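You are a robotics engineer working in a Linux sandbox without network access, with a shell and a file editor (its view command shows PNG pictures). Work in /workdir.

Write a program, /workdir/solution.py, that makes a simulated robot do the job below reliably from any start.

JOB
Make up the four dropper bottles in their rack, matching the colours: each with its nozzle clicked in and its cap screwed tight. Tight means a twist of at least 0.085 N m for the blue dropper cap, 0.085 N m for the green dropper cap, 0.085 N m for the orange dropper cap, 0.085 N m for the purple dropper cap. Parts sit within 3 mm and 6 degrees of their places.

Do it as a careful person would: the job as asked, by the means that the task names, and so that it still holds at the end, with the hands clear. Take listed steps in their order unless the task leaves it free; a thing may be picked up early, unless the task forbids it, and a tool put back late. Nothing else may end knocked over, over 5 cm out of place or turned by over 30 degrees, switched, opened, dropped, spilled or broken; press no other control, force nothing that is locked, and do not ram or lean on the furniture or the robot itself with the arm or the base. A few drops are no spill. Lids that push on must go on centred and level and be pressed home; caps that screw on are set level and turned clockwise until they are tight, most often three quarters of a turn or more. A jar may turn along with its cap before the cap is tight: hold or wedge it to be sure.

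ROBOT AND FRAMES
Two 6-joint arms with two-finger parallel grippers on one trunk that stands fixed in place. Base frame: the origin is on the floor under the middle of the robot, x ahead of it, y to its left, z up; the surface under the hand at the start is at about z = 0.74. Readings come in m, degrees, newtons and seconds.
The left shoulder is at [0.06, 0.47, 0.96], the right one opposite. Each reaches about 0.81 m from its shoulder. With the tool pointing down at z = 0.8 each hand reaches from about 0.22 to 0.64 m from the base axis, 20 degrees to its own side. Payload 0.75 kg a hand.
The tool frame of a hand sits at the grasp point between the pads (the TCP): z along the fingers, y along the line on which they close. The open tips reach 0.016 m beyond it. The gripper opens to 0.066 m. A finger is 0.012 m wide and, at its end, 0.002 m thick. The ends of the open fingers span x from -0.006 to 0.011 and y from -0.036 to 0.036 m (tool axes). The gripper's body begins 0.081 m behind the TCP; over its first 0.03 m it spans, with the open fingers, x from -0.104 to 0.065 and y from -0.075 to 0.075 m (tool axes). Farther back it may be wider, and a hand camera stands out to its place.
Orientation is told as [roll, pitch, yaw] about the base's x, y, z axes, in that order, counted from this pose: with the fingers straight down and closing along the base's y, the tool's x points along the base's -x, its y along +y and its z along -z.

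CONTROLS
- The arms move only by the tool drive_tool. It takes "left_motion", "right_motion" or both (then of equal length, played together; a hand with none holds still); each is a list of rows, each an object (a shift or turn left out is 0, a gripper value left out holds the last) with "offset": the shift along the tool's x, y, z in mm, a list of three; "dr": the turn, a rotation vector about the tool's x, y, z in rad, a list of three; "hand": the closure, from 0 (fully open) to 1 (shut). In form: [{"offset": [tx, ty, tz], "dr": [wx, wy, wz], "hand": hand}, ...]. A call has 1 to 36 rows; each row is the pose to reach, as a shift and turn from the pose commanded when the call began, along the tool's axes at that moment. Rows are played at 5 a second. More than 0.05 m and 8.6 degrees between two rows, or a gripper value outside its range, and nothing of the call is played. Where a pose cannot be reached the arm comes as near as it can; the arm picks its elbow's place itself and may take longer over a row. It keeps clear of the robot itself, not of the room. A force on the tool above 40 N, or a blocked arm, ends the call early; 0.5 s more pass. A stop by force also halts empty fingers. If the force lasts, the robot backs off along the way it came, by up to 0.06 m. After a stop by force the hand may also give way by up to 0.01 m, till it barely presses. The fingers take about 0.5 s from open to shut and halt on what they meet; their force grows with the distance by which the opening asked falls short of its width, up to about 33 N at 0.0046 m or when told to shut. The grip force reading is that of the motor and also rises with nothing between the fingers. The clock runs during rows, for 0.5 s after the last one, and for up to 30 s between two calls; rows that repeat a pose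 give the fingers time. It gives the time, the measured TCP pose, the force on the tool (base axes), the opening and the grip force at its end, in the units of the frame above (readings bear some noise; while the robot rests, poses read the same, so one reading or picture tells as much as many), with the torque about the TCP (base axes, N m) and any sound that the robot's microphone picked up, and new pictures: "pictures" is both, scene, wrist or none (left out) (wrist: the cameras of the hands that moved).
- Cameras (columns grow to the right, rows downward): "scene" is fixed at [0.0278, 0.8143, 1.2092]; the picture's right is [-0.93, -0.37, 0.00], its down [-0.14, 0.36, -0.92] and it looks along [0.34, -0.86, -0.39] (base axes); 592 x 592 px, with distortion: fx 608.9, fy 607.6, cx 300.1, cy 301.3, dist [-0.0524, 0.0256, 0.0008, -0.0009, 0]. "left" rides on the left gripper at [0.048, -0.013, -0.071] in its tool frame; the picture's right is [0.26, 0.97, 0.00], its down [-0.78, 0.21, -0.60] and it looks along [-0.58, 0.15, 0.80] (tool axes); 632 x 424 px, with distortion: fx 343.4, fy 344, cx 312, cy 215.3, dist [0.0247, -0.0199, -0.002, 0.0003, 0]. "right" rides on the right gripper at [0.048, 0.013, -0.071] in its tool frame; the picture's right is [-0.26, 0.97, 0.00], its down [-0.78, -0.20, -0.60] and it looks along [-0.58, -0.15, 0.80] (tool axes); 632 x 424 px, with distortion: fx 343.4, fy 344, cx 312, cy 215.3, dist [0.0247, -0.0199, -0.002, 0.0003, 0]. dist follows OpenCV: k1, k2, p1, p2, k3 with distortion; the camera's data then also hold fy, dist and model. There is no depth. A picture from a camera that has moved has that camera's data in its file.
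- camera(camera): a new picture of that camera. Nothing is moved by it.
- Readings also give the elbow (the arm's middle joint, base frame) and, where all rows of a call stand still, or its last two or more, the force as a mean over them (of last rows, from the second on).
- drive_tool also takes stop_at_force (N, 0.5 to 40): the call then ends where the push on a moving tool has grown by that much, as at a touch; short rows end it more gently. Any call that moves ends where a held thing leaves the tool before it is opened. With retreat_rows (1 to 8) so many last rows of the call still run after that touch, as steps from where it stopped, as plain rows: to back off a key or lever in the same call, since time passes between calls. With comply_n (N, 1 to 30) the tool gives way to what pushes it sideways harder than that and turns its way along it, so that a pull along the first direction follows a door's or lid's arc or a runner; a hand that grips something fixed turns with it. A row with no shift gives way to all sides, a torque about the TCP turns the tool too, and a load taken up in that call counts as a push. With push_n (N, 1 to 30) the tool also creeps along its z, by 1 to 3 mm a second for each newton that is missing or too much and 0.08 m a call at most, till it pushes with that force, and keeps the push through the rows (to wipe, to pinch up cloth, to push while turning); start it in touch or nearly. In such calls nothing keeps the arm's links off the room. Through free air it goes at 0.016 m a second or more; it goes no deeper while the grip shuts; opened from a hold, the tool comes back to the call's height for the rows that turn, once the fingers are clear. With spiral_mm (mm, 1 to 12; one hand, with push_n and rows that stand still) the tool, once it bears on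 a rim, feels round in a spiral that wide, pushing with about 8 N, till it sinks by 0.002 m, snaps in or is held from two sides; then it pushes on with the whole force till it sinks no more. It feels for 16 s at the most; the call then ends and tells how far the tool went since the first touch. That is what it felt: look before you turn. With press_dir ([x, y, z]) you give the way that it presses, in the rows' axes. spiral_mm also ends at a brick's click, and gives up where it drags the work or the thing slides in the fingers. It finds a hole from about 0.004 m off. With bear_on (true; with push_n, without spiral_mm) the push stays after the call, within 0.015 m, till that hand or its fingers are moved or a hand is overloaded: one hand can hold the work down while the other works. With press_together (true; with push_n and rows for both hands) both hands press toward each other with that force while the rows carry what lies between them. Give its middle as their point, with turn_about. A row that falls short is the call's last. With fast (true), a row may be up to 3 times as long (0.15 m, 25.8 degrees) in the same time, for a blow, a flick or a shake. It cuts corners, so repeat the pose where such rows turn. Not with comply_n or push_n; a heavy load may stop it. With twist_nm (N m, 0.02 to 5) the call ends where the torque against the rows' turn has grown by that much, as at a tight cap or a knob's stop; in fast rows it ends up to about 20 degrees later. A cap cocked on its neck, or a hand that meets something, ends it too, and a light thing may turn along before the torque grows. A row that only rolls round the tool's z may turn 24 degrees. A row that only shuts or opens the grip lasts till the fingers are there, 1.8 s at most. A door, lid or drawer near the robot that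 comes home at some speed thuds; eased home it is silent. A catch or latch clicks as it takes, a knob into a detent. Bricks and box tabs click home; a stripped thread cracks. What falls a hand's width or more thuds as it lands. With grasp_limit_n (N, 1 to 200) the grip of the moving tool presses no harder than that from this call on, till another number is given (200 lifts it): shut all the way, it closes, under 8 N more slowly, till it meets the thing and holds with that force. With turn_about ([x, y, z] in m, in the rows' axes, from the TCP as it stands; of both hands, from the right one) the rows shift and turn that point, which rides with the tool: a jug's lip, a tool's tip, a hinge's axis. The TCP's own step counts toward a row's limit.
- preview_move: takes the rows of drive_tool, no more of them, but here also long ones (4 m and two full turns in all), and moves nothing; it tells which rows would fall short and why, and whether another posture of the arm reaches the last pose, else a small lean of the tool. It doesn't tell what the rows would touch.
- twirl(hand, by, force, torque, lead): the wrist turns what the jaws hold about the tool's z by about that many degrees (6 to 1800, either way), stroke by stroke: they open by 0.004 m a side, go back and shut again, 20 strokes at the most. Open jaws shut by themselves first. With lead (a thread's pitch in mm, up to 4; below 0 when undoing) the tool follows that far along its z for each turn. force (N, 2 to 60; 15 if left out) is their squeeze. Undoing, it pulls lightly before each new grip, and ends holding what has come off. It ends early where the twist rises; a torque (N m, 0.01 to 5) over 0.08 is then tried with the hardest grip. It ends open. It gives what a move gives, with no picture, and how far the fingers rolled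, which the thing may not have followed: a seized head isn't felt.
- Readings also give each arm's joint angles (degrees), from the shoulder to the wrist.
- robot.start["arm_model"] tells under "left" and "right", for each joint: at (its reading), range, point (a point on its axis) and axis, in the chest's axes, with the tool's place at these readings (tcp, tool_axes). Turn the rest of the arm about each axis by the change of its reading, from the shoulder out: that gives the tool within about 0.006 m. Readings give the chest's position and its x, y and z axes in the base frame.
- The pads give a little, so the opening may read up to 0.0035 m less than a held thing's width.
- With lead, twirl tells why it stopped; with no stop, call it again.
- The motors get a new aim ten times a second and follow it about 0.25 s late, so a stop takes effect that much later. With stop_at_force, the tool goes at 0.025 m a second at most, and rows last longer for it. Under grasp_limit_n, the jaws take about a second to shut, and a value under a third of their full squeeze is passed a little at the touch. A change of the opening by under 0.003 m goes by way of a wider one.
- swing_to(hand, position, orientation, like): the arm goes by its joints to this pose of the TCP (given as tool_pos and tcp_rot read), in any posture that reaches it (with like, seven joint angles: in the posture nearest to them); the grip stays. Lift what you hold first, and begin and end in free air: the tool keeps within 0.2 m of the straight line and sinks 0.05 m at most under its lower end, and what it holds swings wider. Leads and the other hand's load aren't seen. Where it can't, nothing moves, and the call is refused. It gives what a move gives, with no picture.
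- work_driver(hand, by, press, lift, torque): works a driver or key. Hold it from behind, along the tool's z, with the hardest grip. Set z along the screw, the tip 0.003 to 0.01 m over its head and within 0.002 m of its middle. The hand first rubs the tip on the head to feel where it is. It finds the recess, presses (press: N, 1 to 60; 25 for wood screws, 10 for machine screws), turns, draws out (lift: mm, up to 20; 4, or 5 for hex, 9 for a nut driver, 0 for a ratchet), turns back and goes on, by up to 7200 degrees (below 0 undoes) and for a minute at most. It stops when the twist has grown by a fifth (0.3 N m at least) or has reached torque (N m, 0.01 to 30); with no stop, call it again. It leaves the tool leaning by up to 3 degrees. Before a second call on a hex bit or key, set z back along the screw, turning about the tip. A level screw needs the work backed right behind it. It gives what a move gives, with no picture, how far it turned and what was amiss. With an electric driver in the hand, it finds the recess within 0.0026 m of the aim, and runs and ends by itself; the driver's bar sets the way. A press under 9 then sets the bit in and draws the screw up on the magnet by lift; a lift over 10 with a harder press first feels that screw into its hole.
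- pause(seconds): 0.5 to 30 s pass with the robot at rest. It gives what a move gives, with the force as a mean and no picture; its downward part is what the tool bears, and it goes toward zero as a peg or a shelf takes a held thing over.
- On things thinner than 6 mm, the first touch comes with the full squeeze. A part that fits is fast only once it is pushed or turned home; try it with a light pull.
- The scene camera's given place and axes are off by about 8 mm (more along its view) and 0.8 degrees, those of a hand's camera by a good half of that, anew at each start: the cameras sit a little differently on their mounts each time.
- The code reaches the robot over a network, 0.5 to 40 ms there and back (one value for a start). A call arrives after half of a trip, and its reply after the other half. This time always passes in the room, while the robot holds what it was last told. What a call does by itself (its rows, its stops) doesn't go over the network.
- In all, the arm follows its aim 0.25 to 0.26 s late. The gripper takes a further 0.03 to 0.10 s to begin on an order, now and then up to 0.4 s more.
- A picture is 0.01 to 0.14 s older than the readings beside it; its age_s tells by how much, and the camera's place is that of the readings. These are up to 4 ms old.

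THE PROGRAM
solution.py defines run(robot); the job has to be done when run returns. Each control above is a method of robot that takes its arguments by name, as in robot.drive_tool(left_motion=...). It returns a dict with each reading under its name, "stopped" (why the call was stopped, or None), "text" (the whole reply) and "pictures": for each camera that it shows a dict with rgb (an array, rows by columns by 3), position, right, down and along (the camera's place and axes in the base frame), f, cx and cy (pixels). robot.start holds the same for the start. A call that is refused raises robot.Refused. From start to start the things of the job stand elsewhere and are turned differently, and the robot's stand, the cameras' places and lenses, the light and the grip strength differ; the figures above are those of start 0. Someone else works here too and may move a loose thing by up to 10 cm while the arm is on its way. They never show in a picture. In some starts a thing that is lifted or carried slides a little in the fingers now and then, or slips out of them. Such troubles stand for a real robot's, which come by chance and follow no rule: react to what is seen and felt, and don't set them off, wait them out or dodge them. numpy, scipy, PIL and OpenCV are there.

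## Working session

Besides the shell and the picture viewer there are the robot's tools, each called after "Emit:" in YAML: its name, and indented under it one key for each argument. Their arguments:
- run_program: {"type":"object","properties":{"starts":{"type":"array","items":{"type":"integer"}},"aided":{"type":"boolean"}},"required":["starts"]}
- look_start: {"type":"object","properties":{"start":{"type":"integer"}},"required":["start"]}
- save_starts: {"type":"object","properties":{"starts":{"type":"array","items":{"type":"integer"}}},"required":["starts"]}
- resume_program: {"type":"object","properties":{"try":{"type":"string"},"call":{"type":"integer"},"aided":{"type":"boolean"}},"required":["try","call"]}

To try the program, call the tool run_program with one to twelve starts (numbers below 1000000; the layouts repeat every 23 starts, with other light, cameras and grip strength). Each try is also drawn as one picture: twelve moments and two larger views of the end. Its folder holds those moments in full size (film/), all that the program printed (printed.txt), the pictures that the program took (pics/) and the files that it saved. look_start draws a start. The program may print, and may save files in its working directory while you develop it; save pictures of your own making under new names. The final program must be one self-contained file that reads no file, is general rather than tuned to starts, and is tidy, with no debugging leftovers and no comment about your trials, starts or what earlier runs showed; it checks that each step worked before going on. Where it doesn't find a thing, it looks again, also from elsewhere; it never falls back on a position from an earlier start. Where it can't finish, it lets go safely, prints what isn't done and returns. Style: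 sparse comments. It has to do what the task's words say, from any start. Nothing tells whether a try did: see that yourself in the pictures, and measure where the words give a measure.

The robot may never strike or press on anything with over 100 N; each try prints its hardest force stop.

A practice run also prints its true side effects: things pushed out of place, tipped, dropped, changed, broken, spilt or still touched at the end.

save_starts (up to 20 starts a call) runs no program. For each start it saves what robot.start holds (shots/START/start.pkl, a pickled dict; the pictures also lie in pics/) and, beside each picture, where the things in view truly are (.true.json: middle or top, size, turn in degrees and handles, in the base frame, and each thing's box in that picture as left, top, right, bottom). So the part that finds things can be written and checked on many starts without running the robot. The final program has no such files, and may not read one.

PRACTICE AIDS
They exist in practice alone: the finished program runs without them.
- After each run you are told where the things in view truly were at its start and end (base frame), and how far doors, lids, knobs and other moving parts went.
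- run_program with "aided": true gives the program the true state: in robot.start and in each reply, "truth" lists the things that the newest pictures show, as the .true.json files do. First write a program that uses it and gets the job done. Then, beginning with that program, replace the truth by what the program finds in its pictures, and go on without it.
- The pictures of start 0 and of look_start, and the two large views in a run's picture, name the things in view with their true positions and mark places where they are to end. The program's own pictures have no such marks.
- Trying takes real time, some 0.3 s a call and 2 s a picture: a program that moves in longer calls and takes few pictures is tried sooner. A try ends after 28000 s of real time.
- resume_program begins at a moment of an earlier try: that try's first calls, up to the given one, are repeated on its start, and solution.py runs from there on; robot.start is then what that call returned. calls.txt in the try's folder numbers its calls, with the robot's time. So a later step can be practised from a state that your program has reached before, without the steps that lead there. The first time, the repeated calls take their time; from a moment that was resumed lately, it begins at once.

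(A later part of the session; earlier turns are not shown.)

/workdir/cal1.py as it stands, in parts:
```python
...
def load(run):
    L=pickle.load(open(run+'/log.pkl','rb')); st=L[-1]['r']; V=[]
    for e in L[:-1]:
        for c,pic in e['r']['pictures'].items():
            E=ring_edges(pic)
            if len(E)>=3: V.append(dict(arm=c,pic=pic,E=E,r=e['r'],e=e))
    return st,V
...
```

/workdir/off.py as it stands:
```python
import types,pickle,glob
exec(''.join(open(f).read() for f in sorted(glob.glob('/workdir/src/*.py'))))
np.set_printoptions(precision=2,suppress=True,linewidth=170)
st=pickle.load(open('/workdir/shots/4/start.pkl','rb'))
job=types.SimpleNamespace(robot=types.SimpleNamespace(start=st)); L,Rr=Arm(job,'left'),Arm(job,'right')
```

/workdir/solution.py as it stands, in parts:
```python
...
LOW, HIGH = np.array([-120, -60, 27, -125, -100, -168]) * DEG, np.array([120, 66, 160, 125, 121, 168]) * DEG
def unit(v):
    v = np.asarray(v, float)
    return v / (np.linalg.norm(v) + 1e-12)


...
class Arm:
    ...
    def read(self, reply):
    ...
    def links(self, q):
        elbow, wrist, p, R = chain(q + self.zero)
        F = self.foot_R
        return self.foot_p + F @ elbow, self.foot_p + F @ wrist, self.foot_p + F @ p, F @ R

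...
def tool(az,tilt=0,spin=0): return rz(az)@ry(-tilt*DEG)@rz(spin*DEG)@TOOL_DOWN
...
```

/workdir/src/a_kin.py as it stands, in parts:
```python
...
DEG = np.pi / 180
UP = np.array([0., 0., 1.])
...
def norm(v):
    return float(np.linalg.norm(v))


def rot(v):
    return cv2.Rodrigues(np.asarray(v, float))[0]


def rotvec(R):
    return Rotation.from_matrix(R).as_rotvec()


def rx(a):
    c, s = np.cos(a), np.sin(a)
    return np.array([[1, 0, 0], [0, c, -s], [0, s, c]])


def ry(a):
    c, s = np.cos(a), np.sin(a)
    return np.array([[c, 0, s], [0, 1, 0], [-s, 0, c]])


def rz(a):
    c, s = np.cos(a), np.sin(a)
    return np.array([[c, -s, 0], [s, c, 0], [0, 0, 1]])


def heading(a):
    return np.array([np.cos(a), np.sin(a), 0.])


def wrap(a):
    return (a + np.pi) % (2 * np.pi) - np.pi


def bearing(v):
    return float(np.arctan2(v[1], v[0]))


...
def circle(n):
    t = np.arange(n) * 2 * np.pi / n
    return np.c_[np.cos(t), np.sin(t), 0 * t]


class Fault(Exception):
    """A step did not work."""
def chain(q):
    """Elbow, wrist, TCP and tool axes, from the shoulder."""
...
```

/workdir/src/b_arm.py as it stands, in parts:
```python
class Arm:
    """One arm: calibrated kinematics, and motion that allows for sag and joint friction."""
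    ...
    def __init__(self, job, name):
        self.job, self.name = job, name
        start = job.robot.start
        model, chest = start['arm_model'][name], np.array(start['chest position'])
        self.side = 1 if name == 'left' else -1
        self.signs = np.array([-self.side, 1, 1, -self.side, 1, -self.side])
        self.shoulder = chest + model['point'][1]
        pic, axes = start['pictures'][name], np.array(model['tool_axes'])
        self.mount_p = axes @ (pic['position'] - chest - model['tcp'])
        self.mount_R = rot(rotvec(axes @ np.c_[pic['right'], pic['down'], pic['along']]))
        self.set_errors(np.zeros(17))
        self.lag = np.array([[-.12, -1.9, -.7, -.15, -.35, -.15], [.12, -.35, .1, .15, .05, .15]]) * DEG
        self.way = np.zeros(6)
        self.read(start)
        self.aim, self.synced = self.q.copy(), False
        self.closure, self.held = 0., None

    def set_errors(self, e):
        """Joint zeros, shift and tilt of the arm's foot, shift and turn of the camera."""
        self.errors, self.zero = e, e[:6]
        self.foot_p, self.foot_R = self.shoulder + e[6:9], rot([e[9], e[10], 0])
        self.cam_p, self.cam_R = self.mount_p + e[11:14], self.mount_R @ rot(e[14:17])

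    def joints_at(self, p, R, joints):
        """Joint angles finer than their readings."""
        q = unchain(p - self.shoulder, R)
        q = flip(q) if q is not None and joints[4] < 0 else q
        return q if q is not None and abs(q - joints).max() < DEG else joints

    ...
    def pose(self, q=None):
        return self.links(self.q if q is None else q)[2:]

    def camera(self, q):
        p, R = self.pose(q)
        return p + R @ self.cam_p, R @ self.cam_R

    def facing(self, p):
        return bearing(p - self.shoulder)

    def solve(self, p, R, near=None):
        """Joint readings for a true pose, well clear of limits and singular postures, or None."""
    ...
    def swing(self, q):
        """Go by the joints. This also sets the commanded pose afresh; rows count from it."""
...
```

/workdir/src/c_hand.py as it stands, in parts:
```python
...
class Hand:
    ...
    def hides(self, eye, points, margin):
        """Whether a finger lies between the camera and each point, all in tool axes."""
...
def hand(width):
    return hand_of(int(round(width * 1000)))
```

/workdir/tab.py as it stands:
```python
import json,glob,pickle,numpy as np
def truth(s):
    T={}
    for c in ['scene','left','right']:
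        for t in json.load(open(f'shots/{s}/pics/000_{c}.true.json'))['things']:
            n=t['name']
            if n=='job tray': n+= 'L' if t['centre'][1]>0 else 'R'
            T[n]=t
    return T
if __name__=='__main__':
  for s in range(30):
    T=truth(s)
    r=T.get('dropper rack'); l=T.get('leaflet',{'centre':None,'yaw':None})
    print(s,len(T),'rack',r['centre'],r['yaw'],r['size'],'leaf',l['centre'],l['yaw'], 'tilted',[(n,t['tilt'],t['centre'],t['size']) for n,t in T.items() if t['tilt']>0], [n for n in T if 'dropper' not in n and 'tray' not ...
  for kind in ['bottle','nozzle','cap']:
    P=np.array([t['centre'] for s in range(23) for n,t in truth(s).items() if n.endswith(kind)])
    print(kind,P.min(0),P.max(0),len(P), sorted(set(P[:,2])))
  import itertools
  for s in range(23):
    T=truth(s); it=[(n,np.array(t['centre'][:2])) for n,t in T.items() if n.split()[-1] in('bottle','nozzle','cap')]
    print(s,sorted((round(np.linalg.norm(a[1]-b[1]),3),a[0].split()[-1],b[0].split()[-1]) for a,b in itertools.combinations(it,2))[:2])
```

```bash
cd /workdir; df -h . | tail -1; cat > src/d_view.py <<'EOF'


TABLE = 0.74
HUES = {'blue': 221, 'green': 126, 'orange': 23, 'purple': 267}
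CELL, CORNER, GRID = 0.002, np.array([0.14, -0.76]), (360, 790)


def cell_of(p):
    """Row and column in maps of the table."""
    index = np.rint((np.asarray(p)[..., :2] - CORNER) / CELL).astype(int)
    return np.clip(index[..., 0], 0, GRID[0] - 1), np.clip(index[..., 1], 0, GRID[1] - 1)


def disc(radius):
    n = 2 * int(round(radius / CELL)) + 1
    return cv2.getStructuringElement(cv2.MORPH_ELLIPSE, (n, n))


def sample(image, uv):
    return map_coordinates(image, [uv[..., 1], uv[..., 0]], order=1, mode='nearest')


class View:
    """A picture from a hand camera, free of distortion and colour cast."""

    def __init__(self, arm, pic):
        self.arm, self.hand = arm, hand(arm.width)
        R = rot(rotvec(np.c_[pic['right'], pic['down'], pic['along']])) @ arm.mount_R.T
        self.q = arm.joints_at(pic['position'] - R @ arm.mount_p, R, arm.q)
        self.K = np.array([[pic['f'], 0, pic['cx']], [0, pic['fy'], pic['cy']], [0, 0, 1]])
        rgb = cv2.undistort(np.asarray(pic['rgb'], np.float32), self.K, np.asarray(pic['dist'], float))
        some = rgb[::4, ::4].reshape(-1, 3)
        pale = some[(some.max(1) > 90) & (some.max(1) < 245) & (some.min(1) > 0.7 * some.max(1))]
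        if len(pale) > 500:
            arm.casts.append(np.median(pale / pale.mean(1)[:, None], axis=0))
        cast = np.median(arm.casts, axis=0) if arm.casts else np.ones(3)
        r, g, b = cv2.split(np.minimum(rgb / cast, 255 / cast.max()).astype(np.float32))
        self.grey, self.red, self.green = (r + g + b) / 3, r - (g + b) / 2, (g - b) * 0.866
        self.tints = {}
        self.place()

    def place(self):
        self.eye, self.axes = self.arm.camera(self.q)
        self.tcp, self.tool = self.arm.pose(self.q)

    def tint(self, colour):
        """How much of a colour each pixel has, and the mask of that colour."""
        if colour not in self.tints:
            c, s = float(np.cos(HUES[colour] * DEG)), float(np.sin(HUES[colour] * DEG))
            along, across = c * self.red + s * self.green, c * self.green - s * self.red
            purity = cv2.GaussianBlur(along - 0.2 * self.grey, (0, 0), .7) - 1.5 * abs(cv2.GaussianBlur(across, (0, 0), .7))
            self.tints[colour] = along, (purity > 2.5).astype(np.uint8)
        return self.tints[colour]

    def project(self, points):
        local = (points - self.eye) @ self.axes
        return local[..., :2] / np.maximum(local[..., 2:], 1e-3) * self.K[[0, 1], [0, 1]] + self.K[:2, 2]

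    def rays(self, uv):
        """In camera axes."""
        return np.c_[(uv - self.K[:2, 2]) / self.K[[0, 1], [0, 1]], np.ones(len(uv))]

    def onto(self, rays, z):
        way = rays @ self.axes.T
        return self.eye + way * ((z - self.eye[2]) / np.minimum(way[:, 2], -1e-6))[:, None]

    def sees(self, points, margin=0.002):
        uv = self.project(points)
        inside = np.all((uv > 5) & (uv < np.array(self.grey.shape[::-1]) - 6), axis=1)
        return inside & ~self.hand.hides(self.arm.cam_p, (points - self.tcp) @ self.tool, margin)

    def from_above(self, image, z):
        """The image as a map of the plane at this height."""
        H = self.K @ self.axes.T @ np.c_[[0, CELL, 0], [CELL, 0, 0], np.r_[CORNER, z] - self.eye]
        flat = cv2.warpPerspective(image.astype(np.float32), H, GRID[::-1], flags=cv2.INTER_LINEAR | cv2.WARP_INVERSE_MAP)
        return flat * (H[2, 0] * np.arange(GRID[1]) + H[2, 1] * np.arange(GRID[0])[:, None] + H[2, 2] > 0)

    def edges(self, colour, uv, outward, reach):
        """Offsets along the normals to where a colour (or, for None, darkness) ends; nan where it does not."""
        steps = np.arange(-reach - 2.5, reach + 2.51, 0.5)
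        line = uv[:, None] + outward[:, None] * steps[:, None]
        image, mask = self.tint(colour) if colour else (-self.grey, None)
        profile = sample(image, line)
        fall = profile[:, :-2] - profile[:, 2:]
        middle = fall[:, 4:-4]
        valid = (middle >= fall[:, 3:-5]) & (middle >= fall[:, 5:-3])
        inner, outer = profile[:, 1:-9], profile[:, 9:-1]
        if colour:
            valid &= (sample(mask.astype(np.float32), line)[:, 1:-9] > 0.3) & (outer < 0.55 * inner) & (inner - outer > 5)
        else:
            valid &= inner - outer > 0.15 * -outer
        best = np.argmax(valid * middle / (1 + (steps[5:-5] / reach) ** 2), axis=1)
        rows = np.arange(len(uv))
        near = np.clip(fall[rows[:, None], best[:, None] + np.arange(9)], 0, None) ** 2
        offset = steps[5:-5][best] + near @ (np.arange(-4, 5) * 0.5) / (near.sum(1) + 1e-9)
        return np.where(valid[rows, best], offset, np.nan)


def normals(view, points, tangents, outward):
    """Image points of a curve and their normals toward the outward side."""
    uv = view.project(points)
    n = (view.project(points + 1e-4 * tangents) - uv) @ [[0, 1], [-1, 0]]
    n *= np.sign((n * (view.project(points + 1e-4 * outward) - uv)).sum(1))[:, None]
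    return uv, n / (np.linalg.norm(n, axis=1)[:, None] + 1e-12)
EOF
cat > src/e_rack.py <<'EOF'


RACK_SIZE, RACK_TOP, WELL_FLOOR = np.array([0.236, 0.064]), TABLE + 0.022, TABLE + 0.006
RING, WELLS = 0.0214, dict(zip(HUES, 0.058 * np.arange(-1.5, 2)))


def well(rack, colour, z=RACK_TOP):
    """The rack's pose is (x, y, yaw)."""
    return np.r_[rack[:2], z] + heading(rack[2]) * WELLS[colour]


def spot_rack(view):
    """The best row of coloured rings in a view: score, rack pose and ring centres."""
    r = np.hypot(*np.mgrid[-14:15, -14:15]) * CELL
    band, rim = (r > RING - 0.004) & (r < RING), (r > RING + 0.003) & (r < RING + 0.0066)
    kernel = band / band.sum() - rim / rim.sum()
    peaks = {}
    for colour in HUES:
        fit = cv2.filter2D(view.from_above(view.tint(colour)[1], RACK_TOP), -1, kernel)
        cells = np.argwhere((fit > 0.25) & (fit == cv2.dilate(fit, disc(0.012))))
        peaks[colour] = sorted(((fit[tuple(c)], np.r_[CORNER + c * CELL, RACK_TOP]) for c in cells), key=lambda p: -p[0])[:8]
    best = 0, None, {}
    for first, second in itertools.combinations(HUES, 2):
        for (_, a), (_, b) in itertools.product(peaks[first], peaks[second]):
            step = (b - a) / (WELLS[second] - WELLS[first])
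            if abs(norm(step) - 1) > 0.15:
                continue
            middle = a - step * WELLS[first]
            rings = {c: next(((s, p) for s, p in peaks[c] if norm(p - middle - step * WELLS[c]) < 0.007), None) for c in HUES}
            score = sum(ring[0] for ring in rings.values() if ring)
            if score > best[0]:
                best = score, np.r_[middle[:2], bearing(step)], {c: ring[1] for c, ring in rings.items() if ring}
    return best


def ring_rays(view, colour, centre):
    """Rays to the outer edge of a ring that lies near the centre."""
    out = circle(32)
    scale = view.K[0, 0] / norm(centre - view.eye)
    shape = np.c_[np.ones(32), out[:, :2], out[:, 0] ** 2 - out[:, 1] ** 2, 2 * out[:, 0] * out[:, 1]]
    seen, radius = view.sees(centre + out * RING), np.full(32, RING)
    for reach in (0.005, 0.0025):
        uv, n = normals(view, centre + out * radius[:, None], np.cross(UP, out), out)
        offset = view.edges(colour, uv, n, np.ceil(max(2, reach * scale)))
        good = seen & np.isfinite(offset)
        rays = view.rays(uv + n * np.nan_to_num(offset)[:, None])
        found = np.linalg.norm(view.onto(rays, RACK_TOP) - centre, axis=1) - RING
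        weight = good * 1.
        for _ in range(6):
            fit = np.linalg.solve(shape.T * weight @ shape + np.diag([.3, .01, .01, .3, .3]), shape.T * weight @ found)
            weight = good / (1 + ((found - shape @ fit) * scale / 0.6) ** 2)
        radius = RING + shape @ fit
    return rays[weight > 0.4] if (weight > 0.4).sum() >= 10 else rays[:0]


def ring_misses(view, rings, rack):
    """In pixels."""
    points = view.onto(np.vstack(list(rings.values())), RACK_TOP)
    centres = np.repeat([well(rack, c) for c in rings], [len(r) for r in rings.values()], axis=0)
    return (np.linalg.norm(points - centres, axis=1) - RING) * view.K[0, 0] / np.linalg.norm(points - view.eye, axis=1)


def sight_rack(views, within):
    """The rack's rough pose and the ring edges of those views that agree on it."""
    spots = [(view, *spot_rack(view)) for view in views]
    spots = [s for s in spots if s[1] > 0.9]
    agree = lambda a, b: norm((a[2] - b[2])[:2]) < within and abs(wrap(a[2][2] - b[2][2])) < 4 * within + 0.03
    if not spots:
        return None, []
    best = max(spots, key=lambda a: sum(b[1] ** 3 for b in spots if agree(a, b)) + 0.1 * a[1])
    sights = [(s[0], {c: ring_rays(s[0], c, p) for c, p in s[3].items()}) for s in spots if agree(s, best)]
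    return best[2], [(view, rings) for view, rings in sights if sum(len(r) > 0 for r in rings.values()) >= 2]


def calibrate(arms, sights, rack):
    """Fit both arms' errors and the rack's pose to the rings. Returns that pose and each view's miss."""
    spread = np.r_[np.array([1, 1, 1, 2.5, 1.5, 2.5]) * DEG, .004, .004, .006, [.3 * DEG] * 2, [.005] * 3, [.4 * DEG] * 3]

    def misses(x):
        for arm, errors in zip(arms, x[3:].reshape(2, -1)):
            arm.set_errors(errors * spread)
        for view, _ in sights:
            view.place()
        return [ring_misses(view, rings, rack + x[:3] * 0.01) for view, rings in sights]

    x, weights = np.r_[np.zeros(3), arms[0].errors / spread, arms[1].errors / spread], np.ones(len(sights))
    for _ in range(3):
        x = least_squares(lambda x: np.concatenate([w * m for w, m in zip(weights, misses(x))] + [x[3:]]), x,
                          diff_step=None, max_nfev=12, xtol=1e-4).x
        rms = np.array([np.sqrt(np.mean(m ** 2)) for m in misses(x)])
        weights = 1 / np.sqrt(1 + (rms / (2 * np.median(rms))) ** 4)
    return rack + x[:3] * 0.01, rms
EOF
sed -i 's/self.closure, self.held = 0., None/self.closure, self.held, self.casts = 0., None, []/' src/b_arm.py
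cat > t5.py <<'EOF'
from off import *
from tab import truth
import time
for s in range(12):
    st=pickle.load(open(f'shots/{s}/start.pkl','rb')); job=types.SimpleNamespace(robot=types.SimpleNamespace(start=st)); T=truth(s)['dropper rack']
    for n in('left','right'):
        t=time.time(); a=Arm(job,n); v=View(a,st['pictures'][n]); sc,rack,r=spot_rack(v)
        if sc>0: print(s,n,'%.2f'%sc,((rack[:2]-T['centre'][:2])*1000).round(),round(wrap(rack[2]-T['yaw']*DEG)/DEG),{c:len(ring_rays(v,c,p)) for c,p in r.items()},'%.2f'%(time.time()-t))
EOF
python3 t5.py
```

```text
/dev/vda        252G  1.8G   80G   3% /
0 left 2.47 [26. 20.] -2 {'blue': 32, 'green': 32, 'orange': 19} 0.11
0 right 0.65 [ 123. -179.] 170 {'green': 0, 'purple': 0} 0.08
1 left 3.69 [17.  2.] -1 {'blue': 32, 'green': 32, 'orange': 32, 'purple': 32} 0.09
1 right 1.56 [29. -4.] -5 {'blue': 0, 'orange': 16, 'purple': 31} 0.08
2 left 2.46 [-7. 14.] 1 {'blue': 32, 'green': 32, 'orange': 23} 0.08
2 right 2.39 [-21.  21.] 2 {'green': 15, 'orange': 32, 'purple': 32} 0.08
3 left 2.44 [23. -5.] -4 {'blue': 32, 'green': 32, 'orange': 17} 0.08
4 left 1.61 [-10.  -8.] -2 {'blue': 32, 'green': 23} 0.08
4 right 1.90 [ -8. -12.] 1 {'blue': 0, 'orange': 16, 'purple': 32} 0.08
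5 left 1.75 [-12. -35.] 0 {'green': 0, 'orange': 32, 'purple': 16} 0.08
5 right 1.55 [-3.  4.] 1 {'orange': 22, 'purple': 32} 0.08
6 left 0.71 [271. 285.] -102 {'blue': 0, 'orange': 12} 0.08
6 right 1.67 [-10.   3.] 3 {'green': 23, 'orange': 32} 0.08
7 left 1.90 [-1.  8.] 2 {'green': 23, 'orange': 32, 'purple': 11} 0.09
7 right 1.60 [  0. -14.] 6 {'orange': 32, 'purple': 19} 0.08
8 left 3.49 [-6. -0.] 2 {'blue': 30, 'green': 20, 'orange': 32, 'purple': 32} 0.08
9 left 0.66 [217.  53.] -134 {'green': 0, 'orange': 11} 0.08
10 left 0.65 [262. 157.] 121 {'blue': 0, 'orange': 12} 0.08
10 right 2.46 [16. 12.] 4 {'blue': 32, 'orange': 0, 'purple': 25} 0.08
11 left 3.29 [-12. -22.] 1 {'blue': 32, 'green': 32, 'orange': 32, 'purple': 25} 0.08
11 right 1.14 [-3. -2.] -1 {'blue': 0, 'purple': 32} 0.08
```

```bash
cd /workdir; cat > src/h_world.py <<'EOF'


class World:
    """What is known of the table, and how much room the arms have over it."""

    def __init__(self, arms):
        self.arms, self.parts, self.rack = arms, {}, None
        x = CORNER[0] + CELL * np.indices(GRID)[0]
        self.ground = self.heights = np.where(x < 0.6, TABLE + 0.11, TABLE + 0.28)

    def other(self, arm):
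        return self.arms[arm is self.arms[0]]

    def room(self, arm, width=None, skip=(), beside=None):
        """A function from joint angles to the least gap round the arm and its load."""
        shape, other = hand(arm.width if width is None else width), self.other(arm)
        q, other_width = beside or (other.q, other.width)
        other_elbow, other_wrist, other_p, other_R = other.links(q)
        other_shape = hand(other_width)
        other_skin = other_p + other_shape.skin @ other_R.T
        limb = np.c_[np.r_[np.linspace(other.shoulder, other_elbow, 6), np.linspace(other_elbow, other_wrist, 9)], [0.042] * 15]
        balls = np.vstack([limb] + [part.balls() for part in self.parts.values() if part not in skip and part.arm is None])

        def gap(q):
            elbow, wrist, p, R = arm.links(q)
            skin = p + shape.skin @ R.T
            own = np.c_[np.linspace(elbow, wrist, 9), [0.042] * 9]
            if arm.held and arm.held not in skip:
                own = np.vstack([own, arm.held.balls(p, R)])
            gaps = [skin[:, 2] - self.heights[cell_of(skin)], own[:, 2] - own[:, 3] - self.heights[cell_of(own)],
                    shape.distance(p, R, balls[:, :3]) - balls[:, 3],
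                    np.linalg.norm(own[:, None, :3] - balls[:, :3], axis=2) - own[:, 3:] - balls[:, 3]]
            if norm(p - other_p) < 0.5:
                gaps += [shape.distance(p, R, other_skin), other_shape.distance(other_p, other_R, skin),
                         other_shape.distance(other_p, other_R, own[:, :3]) - own[:, 3]]
            return min(g.min() for g in gaps)

        return gap

    def route(self, arm, goal):
        """Stops of a clear way in joint space, raised as little as will do."""
        gap = self.room(arm)
        ends = [(arm.pose(q)[0], gap(q)) for q in (arm.q, goal)]

        def clear(a, b):
            for q in np.linspace(a, b, int(abs((b - a) * [2, 2, 2, 1, 1, .6]).max() / (4 * DEG)) + 2):
                p = arm.pose(q)[0]
                if gap(q) < min([0.02] + [g - 0.002 + 0.1 * norm(p - end) for end, g in ends]):
                    return False
            return True

        for lifts in sorted(itertools.product((0, 7, 15, 27), repeat=2), key=sum):
            a, b = [np.maximum(q - [0, lift * DEG, 0, 0, 0, 0], np.minimum(LOW, q)) for q, lift in zip((arm.q, goal), lifts)]
            for middle in ([], [np.r_[a[:3], b[3:]]], [np.r_[b[:3], a[3:]]], [np.r_[a[0], REST[1:]], np.r_[b[0], REST[1:]]]):
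                stops = [arm.q] + [a] * (lifts[0] > 0) + middle + [b] * (lifts[1] > 0) + [goal]
                if (not middle or min(lifts) > 7) and all(clear(*leg) for leg in zip(stops, stops[1:])):
                    return stops[1:]
        raise Fault('no clear way for the %s arm' % arm.name)
EOF
cat > src/j_job.py <<'EOF'


REST = np.array([0, -25, 110, 0, 92, 0]) * DEG
# Inward azimuth, radius, height, tilt and spin of the tool.
SURVEY = [(-15, .22, 1.08, -12, -10), (25, .22, 1.10, -12, 10), (55, .30, 1.10, -12, 25), (72, .45, 1.08, -8, 60),
          (42, .46, 1.02, 5, 10), (12, .42, 1.02, 5, 30), (-12, .42, 1.02, 0, -35)]
SIGHT = unit([-0.25, 0, 1])


class Job:
    def __init__(self, robot):
        self.robot = robot
        self.arms = [Arm(self, 'left'), Arm(self, 'right')]
        self.world = World(self.arms)
        self.sounds = ''

    def call(self, control, **arguments):
        reply = getattr(self.robot, control)(**arguments)
        if 'left_tool_pos' in reply:
            for arm in self.arms:
                arm.read(reply)
        self.sounds += str(reply.get('heard') or '')
        return reply

    def look(self, arm):
        return View(arm, self.call('camera', camera=arm.name)['pictures'][arm.name])

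    def travel(self, arm, goal):
        for stop in self.world.route(arm, goal):
            start = arm.q
            for q in np.linspace(start, stop, int(abs(stop - start)[:5].max() / (50 * DEG)) + 2)[1:]:
                arm.swing(q)

    def park(self, arm):
        rest = REST + [arm.side * 15 * DEG, 0, 0, 0, 0, 0]
        if abs(arm.q - rest).max() > 3 * DEG:
            self.travel(arm, rest)

    def sweep(self, arm, shift=0):
        views = []
        for azimuth, radius, z, tilt, spin in SURVEY:
            azimuth = -arm.side * (azimuth + shift) * DEG
            q = arm.solve(np.r_[arm.shoulder[:2], z] + heading(azimuth) * radius, tool(azimuth, tilt * DEG, arm.side * spin * DEG))
            if q is not None and self.world.room(arm)(q) > 0.02:
                self.travel(arm, q)
                views.append(self.look(arm))
        return views

    def aim_camera(self, arm, target, R, distance):
        return arm.solve(target - R @ (arm.cam_p + unit(SIGHT - [0, 6 * arm.cam_p[1], 0]) * distance), R)

    def circle_rack(self, arm, rack, count):
        """Views of the rack in postures as unlike as can be."""
        target, gap = np.r_[rack[:2], RACK_TOP], self.world.room(arm)
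        poses = [self.aim_camera(arm, target, tool(arm.facing(target) + a * DEG, tilt * DEG, spin * DEG), distance)
                 for a, tilt, spin, distance in itertools.product((-50, -25, 0, 25, 50), (-15, 10, 25, 42), range(-150, 151, 50), (.23, .32))]
        poses = [q for q in poses if q is not None and gap(q) > 0.025 and unit(target - arm.camera(q)[0])[2] < -0.68]
        chosen, views = [arm.q], []
        while len(chosen) <= min(count, len(poses)):
            chosen.append(max(poses, key=lambda q: min(norm((q - c) * [3, 2, 1.5, 1, 1, .5]) for c in chosen)))
        chosen.pop(0)
        while chosen:
            self.travel(arm, chosen.pop(int(np.argmin([norm(q - arm.q) for q in chosen]))))
            views.append(self.look(arm))
        return views
EOF
cat > dev/dbg.py <<'EOF'


import pickle, time, traceback
np.set_printoptions(precision=2,suppress=True,linewidth=200)
OUT=open('out.txt','w')
def P(*a): print(*a,file=OUT,flush=True)
class DJob(Job):
    def __init__(s,robot):
        s.T={}; s.n=0; s.LOG=[]; s.PICS=[]; s.truth(robot.start); s.r=robot.start; s.t0=time.time(); super().__init__(robot)
    def truth(s,r):
        for t in r.get('truth') or []: s.T[t['name'].replace(' dropper','')]=t
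    def call(s,what,**kw):
        pre=[(a.aim.copy(),a.q.copy(),a.way.copy(),a.synced) for a in s.arms]
        r=super().call(what,**kw); s.n+=1; s.r=r; s.truth(r)
        s.LOG.append((what,kw,{k:v for k,v in r.items() if k not in('pictures','text')},pre,[a.q.copy() for a in s.arms]))
        if r.get('stopped') or r.get('heard'): P('   !',s.n,what,r.get('stopped'),r.get('heard'))
        return r
    def look(s,arm):
        pic=s.call('camera',camera=arm.name)['pictures'][arm.name]; s.PICS.append((s.n,arm.name,pic,arm.q.copy(),arm.width,dict(s.T),arm.errors.copy()))
        v=View(arm,pic); v.n=s.n; return v
    def dump(s):
        pickle.dump(dict(start=s.robot.start,pics=s.PICS,log=s.LOG,T=s.T),open('data.pkl','wb')); P('real %.0f cpu %.0f'%(time.time()-s.t0,time.process_time()))
EOF
cat > dev/f1.py <<'EOF'
def run(robot):
    J=DJob(robot)
    try:
        L,R=J.arms
        for a in sorted(J.arms,key=lambda a:-abs(a.pose()[0][1])): J.park(a)
        V=J.sweep(L); J.park(L); V+=J.sweep(R)
        rack,S=sight_rack(V,0.06); P(rack,len(S))
        V+=J.circle_rack(R,rack,9); J.park(R); V+=J.circle_rack(L,rack,9)
        rack,S=sight_rack(V,0.07); rack,rms=calibrate(J.arms,S,rack); P(rack,len(S),rms)
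    finally: J.dump()
EOF
cat > mk.sh <<'EOF'
cat src/*.py dev/dbg.py dev/$1.py > solution.py
EOF
sh mk.sh f1
```

```text
(no output)
```

Emit:
run_program:
  starts: [22]
  aided: true

```text
start 22: the program ran to its end; ended at 77 s after 80 calls; force stops 0; side effects: none; picture: runs/017_start22/film.png
truly, at the start (base frame, m): dropper rack middle [0.416, 0.002, 0.751], turned -85.0 degrees; blue dropper bottle middle [0.521, 0.164, 0.774], turned 134.0 degrees; green dropper bottle middle [0.292, 0.25, 0.774], turned -4.0 degrees; orange dropper bottle middle [0.382, 0.463, 0.774], turned -168.0 degrees; purple dropper bottle middle [0.375, 0.25, 0.778], turned 48.0 degrees; blue dropper nozzle middle [0.556, -0.038, 0.752], turned -133.0 degrees; blue dropper cap middle [0.428, -0.247, 0.762], turned 76.0 degrees; green dropper nozzle middle [0.55, -0.172, 0.752], turned 85.0 degrees; green dropper cap middle [0.593, -0.388, 0.758], turned -128.0 degrees; orange dropper nozzle middle [0.261, 0.014, 0.752], turned -170.0 degrees; orange dropper cap middle [0.327, 0.047, 0.758], turned -106.0 degrees; purple dropper nozzle middle [0.547, -0.351, 0.752], turned -76.0 degrees; purple dropper cap middle [0.526, 0.061, 0.758], turned 120.0 degrees; job tray middle [0.425, 0.297, 0.746], turned -90.0 degrees; job tray middle [0.417, -0.261, 0.748], turned -90.0 degrees; leaflet middle [0.692, 0.061, 0.873], turned -94.0 degrees
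truly, at the end (base frame, m): dropper rack middle [0.416, 0.002, 0.751], turned -85.0 degrees; blue dropper bottle middle [0.521, 0.164, 0.774], turned 134.0 degrees; green dropper bottle middle [0.292, 0.25, 0.774], turned -4.0 degrees; orange dropper bottle middle [0.382, 0.463, 0.774], turned -168.0 degrees; purple dropper bottle middle [0.375, 0.25, 0.778], turned 48.0 degrees; blue dropper nozzle middle [0.556, -0.038, 0.752], turned -133.0 degrees; orange dropper nozzle middle [0.261, 0.014, 0.752], turned -170.0 degrees; orange dropper cap middle [0.327, 0.047, 0.758], turned -106.0 degrees; purple dropper cap middle [0.526, 0.061, 0.758], turned 120.0 degrees; leaflet middle [0.692, 0.061, 0.873], turned -94.0 degrees; job tray middle [0.425, 0.297, 0.746], turned -90.0 degrees; job tray middle [0.417, -0.261, 0.748], turned -90.0 degrees
```

```bash
cd /workdir; cat runs/017_start22/out.txt
```

```text
[ 0.44 -0.   -1.5 ] 6
[ 0.42  0.   -1.48] 24 [0.36 0.34 0.29 0.42 0.33 0.53 0.85 0.36 0.45 0.36 0.37 0.84 0.43 0.32 0.39 0.34 0.96 0.48 0.56 1.13 1.78 0.55 0.52 0.32]
real 97 cpu 7
```

Emit:
run_program:
  starts: [3,6,12,17,20]
  aided: true

```text
start 3: the program ran to its end; ended at 67 s after 77 calls; force stops 0; side effects: none; picture: runs/018_start3/film.png
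truly, at the start (base frame, m): dropper rack middle [0.567, 0.084, 0.751], turned -62.0 degrees; blue dropper bottle middle [0.449, 0.201, 0.774], turned 176.0 degrees; green dropper bottle middle [0.356, 0.044, 0.774], turned 169.0 degrees; orange dropper bottle middle [0.652, 0.407, 0.774], turned 121.0 degrees; purple dropper bottle middle [0.429, 0.435, 0.778], turned 151.0 degrees; blue dropper nozzle middle [0.522, -0.331, 0.752], turned -97.0 degrees; blue dropper cap middle [0.394, -0.174, 0.758], turned 158.0 degrees; green dropper nozzle middle [0.461, -0.374, 0.752], turned 129.0 degrees; orange dropper nozzle middle [0.457, -0.241, 0.756], turned -101.0 degrees; orange dropper cap middle [0.43, 0.086, 0.758], turned -24.0 degrees; purple dropper nozzle middle [0.654, -0.208, 0.752], turned 138.0 degrees; purple dropper cap middle [0.606, -0.18, 0.762], turned -94.0 degrees; job tray middle [0.525, -0.223, 0.748], turned -90.0 degrees; job tray middle [0.488, 0.385, 0.746], turned -99.0 degrees
truly, at the end (base frame, m): dropper rack middle [0.567, 0.084, 0.751], turned -62.0 degrees; blue dropper bottle middle [0.449, 0.201, 0.774], turned 176.0 degrees; green dropper bottle middle [0.356, 0.044, 0.774], turned 169.0 degrees; orange dropper bottle middle [0.652, 0.407, 0.774], turned 121.0 degrees; blue dropper nozzle middle [0.522, -0.331, 0.752], turned -97.0 degrees; blue dropper cap middle [0.394, -0.174, 0.758], turned 158.0 degrees; green dropper nozzle middle [0.461, -0.374, 0.752], turned 129.0 degrees; green dropper cap middle [0.51, -0.388, 0.758], turned -90.0 degrees; orange dropper nozzle middle [0.457, -0.241, 0.756], turned -101.0 degrees; orange dropper cap middle [0.43, 0.086, 0.758], turned -24.0 degrees; purple dropper nozzle middle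 [0.654, -0.208, 0.752], turned 138.0 degrees; purple dropper cap middle [0.606, -0.18, 0.762], turned -94.0 degrees; job tray middle [0.488, 0.385, 0.746], turned -99.0 degrees; leaflet middle [0.773, 0.114, 0.873], turned -93.0 degrees

start 6: the program ran to its end; ended at 76 s after 79 calls; force stops 0; side effects: none; picture: runs/018_start6/film.png
truly, at the start (base frame, m): dropper rack middle [0.431, -0.17, 0.751], turned -177.0 degrees; blue dropper bottle middle [0.478, 0.052, 0.774], turned -113.0 degrees; green dropper bottle middle [0.28, 0.058, 0.774], turned -150.0 degrees; orange dropper bottle middle [0.346, 0.356, 0.774], turned 35.0 degrees; purple dropper bottle middle [0.37, 0.059, 0.774], turned -179.0 degrees; blue dropper nozzle middle [0.557, -0.253, 0.752], turned -137.0 degrees; blue dropper cap middle [0.275, -0.333, 0.758], turned 17.0 degrees; green dropper nozzle middle [0.519, -0.346, 0.756], turned 132.0 degrees; green dropper cap middle [0.376, -0.042, 0.758], turned 127.0 degrees; orange dropper nozzle middle [0.508, -0.407, 0.756], turned 152.0 degrees; orange dropper cap middle [0.298, -0.103, 0.758], turned -84.0 degrees; purple dropper nozzle middle [0.573, -0.289, 0.746], turned 25.0 degrees; purple dropper cap middle [0.341, -0.508, 0.758], turned 111.0 degrees; job tray middle [0.454, 0.208, 0.746], turned -91.0 degrees; job tray middle [0.425, -0.323, 0.748], turned -90.0 degrees; leaflet middle [0.693, -0.018, 0.873], turned -91.0 degrees
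truly, at the end (base frame, m): dropper rack middle [0.431, -0.17, 0.751], turned -177.0 degrees; blue dropper bottle middle [0.478, 0.052, 0.774], turned -113.0 degrees; green dropper bottle middle [0.28, 0.058, 0.774], turned -150.0 degrees; orange dropper bottle middle [0.346, 0.356, 0.774], turned 35.0 degrees; purple dropper bottle middle [0.37, 0.059, 0.774], turned -179.0 degrees; blue dropper nozzle middle [0.557, -0.253, 0.752], turned -137.0 degrees; blue dropper cap middle [0.275, -0.333, 0.758], turned 17.0 degrees; green dropper nozzle middle [0.519, -0.346, 0.756], turned 132.0 degrees; green dropper cap middle [0.376, -0.042, 0.758], turned 127.0 degrees; orange dropper nozzle middle [0.508, -0.407, 0.756], turned 152.0 degrees; orange dropper cap middle [0.298, -0.103, 0.758], turned -84.0 degrees; purple dropper nozzle middle [0.573, -0.289, 0.746], turned 25.0 degrees; purple dropper cap middle [0.341, -0.508, 0.758], turned 111.0 degrees; job tray middle [0.425, -0.323, 0.748], turned -90.0 degrees; job tray middle [0.454, 0.208, 0.746], turned -91.0 degrees; leaflet middle [0.693, -0.018, 0.873], turned -91.0 degrees

start 12: the program ran to its end; ended at 75 s after 80 calls; force stops 0; side effects: none; picture: runs/018_start12/film.png
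truly, at the start (base frame, m): dropper rack middle [0.314, 0.247, 0.751], turned -75.0 degrees; blue dropper bottle middle [0.258, 0.48, 0.774], turned -84.0 degrees; green dropper bottle middle [0.541, 0.175, 0.774], turned -160.0 degrees; orange dropper bottle middle [0.428, 0.22, 0.774], turned -174.0 degrees; purple dropper bottle middle [0.381, 0.405, 0.778], turned 136.0 degrees; blue dropper nozzle middle [0.518, 0.113, 0.752], turned 125.0 degrees; blue dropper cap middle [0.441, -0.248, 0.758], turned 13.0 degrees; green dropper nozzle middle [0.451, -0.005, 0.756], turned 84.0 degrees; green dropper cap middle [0.533, -0.037, 0.762], turned -17.0 degrees; orange dropper nozzle middle [0.412, -0.099, 0.756], turned 43.0 degrees; orange dropper cap middle [0.382, 0.082, 0.758], turned 96.0 degrees; purple dropper nozzle middle [0.302, 0.045, 0.752], turned -24.0 degrees; purple dropper cap middle [0.526, -0.161, 0.762], turned -14.0 degrees; leaflet middle [0.693, 0.256, 0.873], turned -92.0 degrees; job tray middle [0.441, -0.079, 0.748], turned -93.0 degrees; job tray middle [0.443, 0.491, 0.746], turned -87.0 degrees
truly, at the end (base frame, m): dropper rack middle [0.314, 0.247, 0.751], turned -75.0 degrees; blue dropper bottle middle [0.258, 0.48, 0.774], turned -84.0 degrees; green dropper bottle middle [0.541, 0.175, 0.774], turned -160.0 degrees; orange dropper bottle middle [0.428, 0.22, 0.774], turned -174.0 degrees; purple dropper bottle middle [0.381, 0.405, 0.778], turned 136.0 degrees; blue dropper nozzle middle [0.518, 0.113, 0.752], turned 125.0 degrees; blue dropper cap middle [0.441, -0.248, 0.758], turned 13.0 degrees; green dropper nozzle middle [0.451, -0.005, 0.756], turned 84.0 degrees; green dropper cap middle [0.533, -0.037, 0.762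], turned -17.0 degrees; orange dropper nozzle middle [0.412, -0.099, 0.756], turned 43.0 degrees; orange dropper cap middle [0.382, 0.082, 0.758], turned 96.0 degrees; purple dropper nozzle middle [0.302, 0.045, 0.752], turned -24.0 degrees; purple dropper cap middle [0.526, -0.161, 0.762], turned -14.0 degrees; job tray middle [0.441, -0.079, 0.748], turned -93.0 degrees; leaflet middle [0.693, 0.256, 0.873], turned -92.0 degrees; job tray middle [0.443, 0.491, 0.746], turned -87.0 degrees

start 17: the program ran to its end; ended at 76 s after 81 calls; force stops 0; side effects: none; picture: runs/018_start17/film.png
truly, at the start (base frame, m): dropper rack middle [0.498, 0.066, 0.751], turned -93.0 degrees; blue dropper bottle middle [0.345, 0.362, 0.778], turned 95.0 degrees; green dropper bottle middle [0.604, 0.316, 0.774], turned 24.0 degrees; orange dropper bottle middle [0.582, 0.199, 0.774], turned 26.0 degrees; purple dropper bottle middle [0.422, 0.349, 0.778], turned 42.0 degrees; blue dropper nozzle middle [0.568, 0.012, 0.752], turned -175.0 degrees; blue dropper cap middle [0.304, -0.308, 0.758], turned -34.0 degrees; green dropper nozzle middle [0.422, 0.003, 0.752], turned 156.0 degrees; green dropper cap middle [0.572, -0.033, 0.758], turned 140.0 degrees; orange dropper nozzle middle [0.333, -0.212, 0.752], turned -69.0 degrees; orange dropper cap middle [0.391, -0.256, 0.762], turned 61.0 degrees; purple dropper nozzle middle [0.459, -0.375, 0.752], turned 109.0 degrees; purple dropper cap middle [0.421, 0.053, 0.758], turned -129.0 degrees; job tray middle [0.475, -0.223, 0.748], turned -90.0 degrees; job tray middle [0.432, 0.37, 0.746], turned -85.0 degrees; leaflet middle [0.718, 0.015, 0.873], turned -90.0 degrees
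truly, at the end (base frame, m): dropper rack middle [0.498, 0.066, 0.751], turned -93.0 degrees; blue dropper bottle middle [0.345, 0.362, 0.778], turned 95.0 degrees; green dropper bottle middle [0.604, 0.316, 0.774], turned 24.0 degrees; orange dropper bottle middle [0.582, 0.199, 0.774], turned 26.0 degrees; purple dropper bottle middle [0.422, 0.349, 0.778], turned 42.0 degrees; blue dropper nozzle middle [0.568, 0.012, 0.752], turned -175.0 degrees; blue dropper cap middle [0.304, -0.308, 0.758], turned -34.0 degrees; green dropper nozzle middle [0.422, 0.003, 0.752], turned 156.0 degrees; green dropper cap middle [0.572, -0.033, 0.758], turned 140.0 degrees; orange dropper nozzle middle [0.333, -0.212, 0.752], turned -69.0 degrees; orange dropper cap middle [0.391, -0.256, 0.762], turned 61.0 degrees; purple dropper nozzle middle [0.459, -0.375, 0.752], turned 109.0 degrees; purple dropper cap middle [0.421, 0.053, 0.758], turned -129.0 degrees; job tray middle [0.432, 0.37, 0.746], turned -85.0 degrees; leaflet middle [0.718, 0.015, 0.873], turned -90.0 degrees

start 20: the program ran to its end; ended at 76 s after 81 calls; force stops 0; side effects: none; picture: runs/018_start20/film.png
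truly, at the start (base frame, m): dropper rack middle [0.494, -0.061, 0.751], turned 178.0 degrees; blue dropper bottle middle [0.525, 0.423, 0.778], turned 155.0 degrees; green dropper bottle middle [0.424, 0.06, 0.774], turned -149.0 degrees; orange dropper bottle middle [0.474, 0.173, 0.774], turned -76.0 degrees; purple dropper bottle middle [0.304, 0.183, 0.774], turned 150.0 degrees; blue dropper nozzle middle [0.389, 0.131, 0.752], turned 46.0 degrees; blue dropper cap middle [0.66, -0.163, 0.758], turned -13.0 degrees; green dropper nozzle middle [0.492, -0.151, 0.75], turned 76.0 degrees; green dropper cap middle [0.401, 0.227, 0.758], turned -129.0 degrees; orange dropper nozzle middle [0.314, 0.074, 0.752], turned 47.0 degrees; orange dropper cap middle [0.511, 0.075, 0.758], turned -174.0 degrees; purple dropper nozzle middle [0.323, -0.309, 0.752], turned 147.0 degrees; purple dropper cap middle [0.31, -0.165, 0.758], turned -174.0 degrees; job tray middle [0.492, -0.22, 0.748], turned -89.0 degrees
truly, at the end (base frame, m): dropper rack middle [0.494, -0.061, 0.751], turned 178.0 degrees; blue dropper bottle middle [0.525, 0.423, 0.778], turned 155.0 degrees; green dropper bottle middle [0.424, 0.06, 0.774], turned -149.0 degrees; orange dropper bottle middle [0.474, 0.173, 0.774], turned -76.0 degrees; purple dropper bottle middle [0.304, 0.183, 0.774], turned 150.0 degrees; blue dropper nozzle middle [0.389, 0.131, 0.752], turned 46.0 degrees; blue dropper cap middle [0.66, -0.163, 0.758], turned -13.0 degrees; green dropper nozzle middle [0.492, -0.151, 0.75], turned 76.0 degrees; green dropper cap middle [0.401, 0.227, 0.758], turned -129.0 degrees; orange dropper nozzle middle [0.314, 0.074, 0.752], turned 47.0 degrees; orange dropper cap middle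 [0.511, 0.075, 0.758], turned -174.0 degrees; purple dropper nozzle middle [0.323, -0.309, 0.752], turned 147.0 degrees; purple dropper cap middle [0.31, -0.165, 0.758], turned -174.0 degrees; job tray middle [0.492, -0.22, 0.748], turned -89.0 degrees; leaflet middle [0.734, 0.128, 0.873], turned -91.0 degrees
```

```bash
cd /workdir; tail -n 4 runs/018_start*/out.txt | cut -c1-220
```

```text
==> runs/018_start12/out.txt <==
[ 0.31  0.25 -1.29] 3
[ 0.32  0.25 -1.31] 21 [0.09 0.13 0.18 0.7  0.29 0.4  0.34 0.3  0.27 0.28 0.18 0.38 0.36 0.33 0.17 0.12 0.35 0.19 0.35 0.36 0.34]
real 103 cpu 6

==> runs/018_start17/out.txt <==
[ 0.52  0.05 -1.67] 5
[ 0.49  0.06 -1.64] 23 [0.44 0.45 0.43 0.56 0.47 0.77 0.51 0.59 0.55 1.97 0.32 0.29 1.08 0.49 0.58 0.35 0.71 0.96 1.93 0.49 0.97 0.51 0.76]
real 102 cpu 7

==> runs/018_start20/out.txt <==
[ 0.51 -0.06  3.11] 6
[ 0.49 -0.07  3.1 ] 24 [0.48 0.4  0.41 0.44 0.43 0.48 0.5  0.42 1.73 0.23 0.34 0.47 0.43 0.57 0.26 2.39 0.27 0.3  0.21 0.29 0.34 0.31 1.78 0.31]
real 101 cpu 7

==> runs/018_start3/out.txt <==
[ 0.58  0.09 -1.18] 6
[ 0.57  0.08 -1.09] 24 [0.41 0.44 0.25 0.44 0.53 0.36 0.24 0.2  0.25 0.26 0.32 0.24 0.32 0.15 0.17 0.14 0.21 0.25 0.21 0.14 0.29 0.31 0.25 0.49]
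real 90 cpu 7

==> runs/018_start6/out.txt <==
[ 0.42 -0.16 -3.04] 3
[ 0.43 -0.17 -3.08] 21 [0.22 0.31 0.15 0.2  0.25 0.27 0.16 0.21 0.17 1.09 0.25 0.2  0.26 0.29 0.18 0.3  0.31 0.26 0.37 0.26 0.26]
real 97 cpu 6
```

```bash
cd /workdir; cat >> off.py <<'EOF'
def load(run,cal=False):
    D=pickle.load(open(run+'/data.pkl','rb')); job=types.SimpleNamespace(robot=types.SimpleNamespace(start=D['start']))
    A=[Arm(job,'left'),Arm(job,'right')]; V=[]
    for n,name,pic,q,w,T,err in D['pics']:
        a=A[name=='right']; a.q,a.width=q,w
        if cal: a.set_errors(err)
        v=View(a,pic); v.n=n; v.T=T; v.rgb=cv2.undistort(pic['rgb'],v.K,np.asarray(pic['dist'],float)); V.append(v)
        k=n-2
        while k>0 and D['log'][k][0]=='camera': k-=1
        v.way=np.sign(D['log'][k][4][name=='right']-D['log'][k][3][name=='right'][1]); v.age=pic['age_s']
    return D,A,V
EOF
cat > t6.py <<'EOF'
from off import *
def torques(q):
    e,w,p,R=chain(q); c=w+R[:,2]*.1; F=np.array([0,0,-1.])
    Z=rz(q[0]); y=Z[:,1]; fore=Z@ry(q[1]+q[2]-np.pi/2); ax3=fore[:,0]; ax4=(fore@rx(q[3]))[:,1]
    m=[(e*.6,.8),((e+w)/2,.9),(c,1.0)]
    t1=sum(k*np.cross(x,F)@y for x,k in m); t2=sum(k*np.cross(x-e,F)@y for x,k in m[1:]); tw=np.cross(c-w,F)
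    return np.array([0,t1,t2,tw@ax3*4,tw@ax4*4,-np.cross(-R[:,0]*.02,F)@R[:,2]*20])
if __name__=='__main__':
  out=[]
  for run in ['runs/017_start22']+sorted(glob.glob('runs/018_*')):
    D,A,V=load(run); rack,S=sight_rack(V,.07); rack,rms=calibrate(A,S,rack)
    own=[]
    for v,r in S:
        e0,a0=v.eye.copy(),v.axes.copy()
        def f(x): v.eye=e0+x[:3]*.001; v.axes=rot(x[3:]*.003)@a0; return np.r_[ring_misses(v,r,rack),x*.03]
        own.append(np.std(least_squares(f,np.zeros(6)).fun[:-6]))
    print(run,'own',np.percentile(own,[50,90,100]),'base %.2f'%np.sqrt(np.mean(rms**2)))
    out.append((D['start'],[(v.arm.name,v.q,v.way,v.K,r,v.age) for v,r in S],rack,[a.errors for a in A],D['T']))
  pickle.dump(out,open('v/sights.pkl','wb'))
EOF
python3 t6.py; cat > t7.py <<'EOF'
from t6 import *
spread = np.r_[np.array([1, 1, 1, 2.5, 1.5, 2.5]) * DEG, .004, .004, .006, [.3 * DEG] * 2, [.005] * 3, [.4 * DEG] * 3]
EXT={'none':lambda q,w:np.zeros((0,6)),'sag':lambda q,w:np.diag(torques(q))[1:]*2*DEG,'back':lambda q,w:np.diag(w)*.2*DEG,'scale':lambda q,w:np.diag(q)*.01,
 'sin1':lambda q,w:np.r_[np.diag(np.sin(q)),np.diag(np.cos(q))]*.5*DEG,'sgn':lambda q,w:np.diag(np.tanh(torques(q)*20))[3:]*.3*DEG}
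def fit(item,names):
    start,S,rack,errs,T=item; job=types.SimpleNamespace(robot=types.SimpleNamespace(start=start)); A={n:Arm(job,n) for n in('left','right')}
    VV=[]
    for n,q,w,K,r,age in S:
        v=View.__new__(View); v.arm=A[n]; v.q0=q; v.K=K; v.B=np.vstack([EXT[k](q,w) for k in names]); VV.append((v,{c:x[::2] for c,x in r.items()}))
    m=len(VV[0][0].B)
    def f(x,parts=False):
        y=x[3:].reshape(2,-1); o=[]
        for a,e in zip(A.values(),y): a.set_errors(e[:17]*spread)
        for v,r in VV:
            v.q=v.q0+y[int(v.arm.name=='right'),17:]@v.B; v.eye,v.axes=v.arm.camera(v.q); o.append(ring_misses(v,r,rack+x[:3]*.01))
        return o if parts else np.concatenate(o+[x[3:]*.5])
    s=least_squares(f,np.r_[np.zeros(3),errs[0]/spread,np.zeros(m),errs[1]/spread,np.zeros(m)],max_nfev=6)
    rms=np.array([np.sqrt(np.mean(k**2)) for k in f(s.x,True)])
    return rms,s.x[3:].reshape(2,-1)
if __name__=='__main__':
  items=pickle.load(open('v/sights.pkl','rb'))
  for k in EXT: print(k,[round(float(np.sqrt(np.mean(fit(it,[k])[0]**2))),2) for it in items])
EOF
python3 t7.py
```

```text
runs/017_start22 own [0.13 0.24 0.28] base 0.65
runs/018_start12 own [0.13 0.25 0.3 ] base 0.32
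runs/018_start17 own [0.11 0.15 0.23] base 0.83
runs/018_start20 own [0.15 0.25 0.28] base 0.79
runs/018_start3 own [0.12 0.17 0.22] base 0.30
runs/018_start6 own [0.14 0.2  0.27] base 0.34
none [0.61, 0.32, 0.78, 0.68, 0.3, 0.31]
sag [0.52, 0.28, 0.64, 0.57, 0.29, 0.26]
back [0.45, 0.26, 0.51, 0.5, 0.29, 0.25]
scale [0.5, 0.27, 0.59, 0.59, 0.29, 0.25]
sin1 [0.41, 0.23, 0.48, 0.55, 0.27, 0.24]
sgn [0.49, 0.3, 0.72, 0.62, 0.29, 0.29]
```

```bash
cd /workdir; cat > t8.py <<'EOF'
from t7 import *
items=pickle.load(open('v/sights.pkl','rb'))
for i,run in ((2,'runs/018_start17'),(3,'runs/018_start20')):
    it=items[i]; D=pickle.load(open(run+'/data.pkl','rb')); rms,_=fit(it,['none'])
    for (n,q,w,K,r,age),e in zip(it[1],rms):
        k=[p[0] for p in D['pics'] if p[1]==n and abs(p[3]-q).max()<.01][0]; j=int(n=='right')
        if e>.55: print(n[0],'%.2f'%e,age,(q/DEG).round(),w,torques(q)[3:],'moved',((q-D['log'][k-2][4][j])/DEG).round(1))
for names in (['back','sag'],['back','sin1'],['back','sgn'],['back','sag','sin1']): print(names,[round(float(np.sqrt(np.mean(fit(it,names)[0]**2))),2) for it in items])
for it in items: print(fit(it,['back','sag'])[1][:,17:].round(1).ravel())
EOF
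python3 t8.py
```

```text
l 0.55 0.083 [-55.  -3.  87.  -0. 108. -25.] [-1.  1. -1. -1.  1. -1.] [ 0.   -0.08 -0.03] moved [ 0. -0.  0. -0. -0. -0.]
r 0.68 0.07 [ 55.  -4.  87.   0. 108.  25.] [ 1.  1. -1. -1. -1.  1.] [-0.   -0.08  0.03] moved [-0.1 -0.   0.   0.  -0.1 -0.1]
r 0.93 0.09 [ 36.  50.  31.  22.  87. -12.] [-1.  1. -1.  1. -1. -1.] [-0.15  0.08 -0.13] moved [-0.1  0.3 -0.4  0.1  0.1  0. ]
r 0.62 0.08 [ 62.  20.  97. -45.  36. -31.] [-1. -1.  1. -1. -1. -1.] [0.15 0.1  0.26] moved [-0.1  0.1 -0.2  0.1 -0.1 -0.2]
r 0.67 0.077 [37. 22. 92. 40. 39. 37.] [-1.  1. -1.  1.  1.  1.] [-0.15  0.12 -0.26] moved [ 0.   0.1  0.   0.1 -0.1 -0.1]
r 1.44 0.097 [ 61.  42.  46. -15.  72.  89.] [ 1.  1. -1. -1.  1.  1.] [ 0.1   0.13 -0.13] moved [ 0.   0.   0.1 -0.1 -0.1  0.1]Traceback (most recent call last):
  File "/workdir/t8.py", line 6, in <module>
    k=[p[0] for p in D['pics'] if p[1]==n and abs(p[3]-q).max()<.01][0]; j=int(n=='right')
      ~~~~~~~~~~~~~~~~~~~~~~~~~~~~~~~~~~~~~~~~~~~~~~~~~~~~~~~~~~~~~~^^^
IndexError: list index out of range
```

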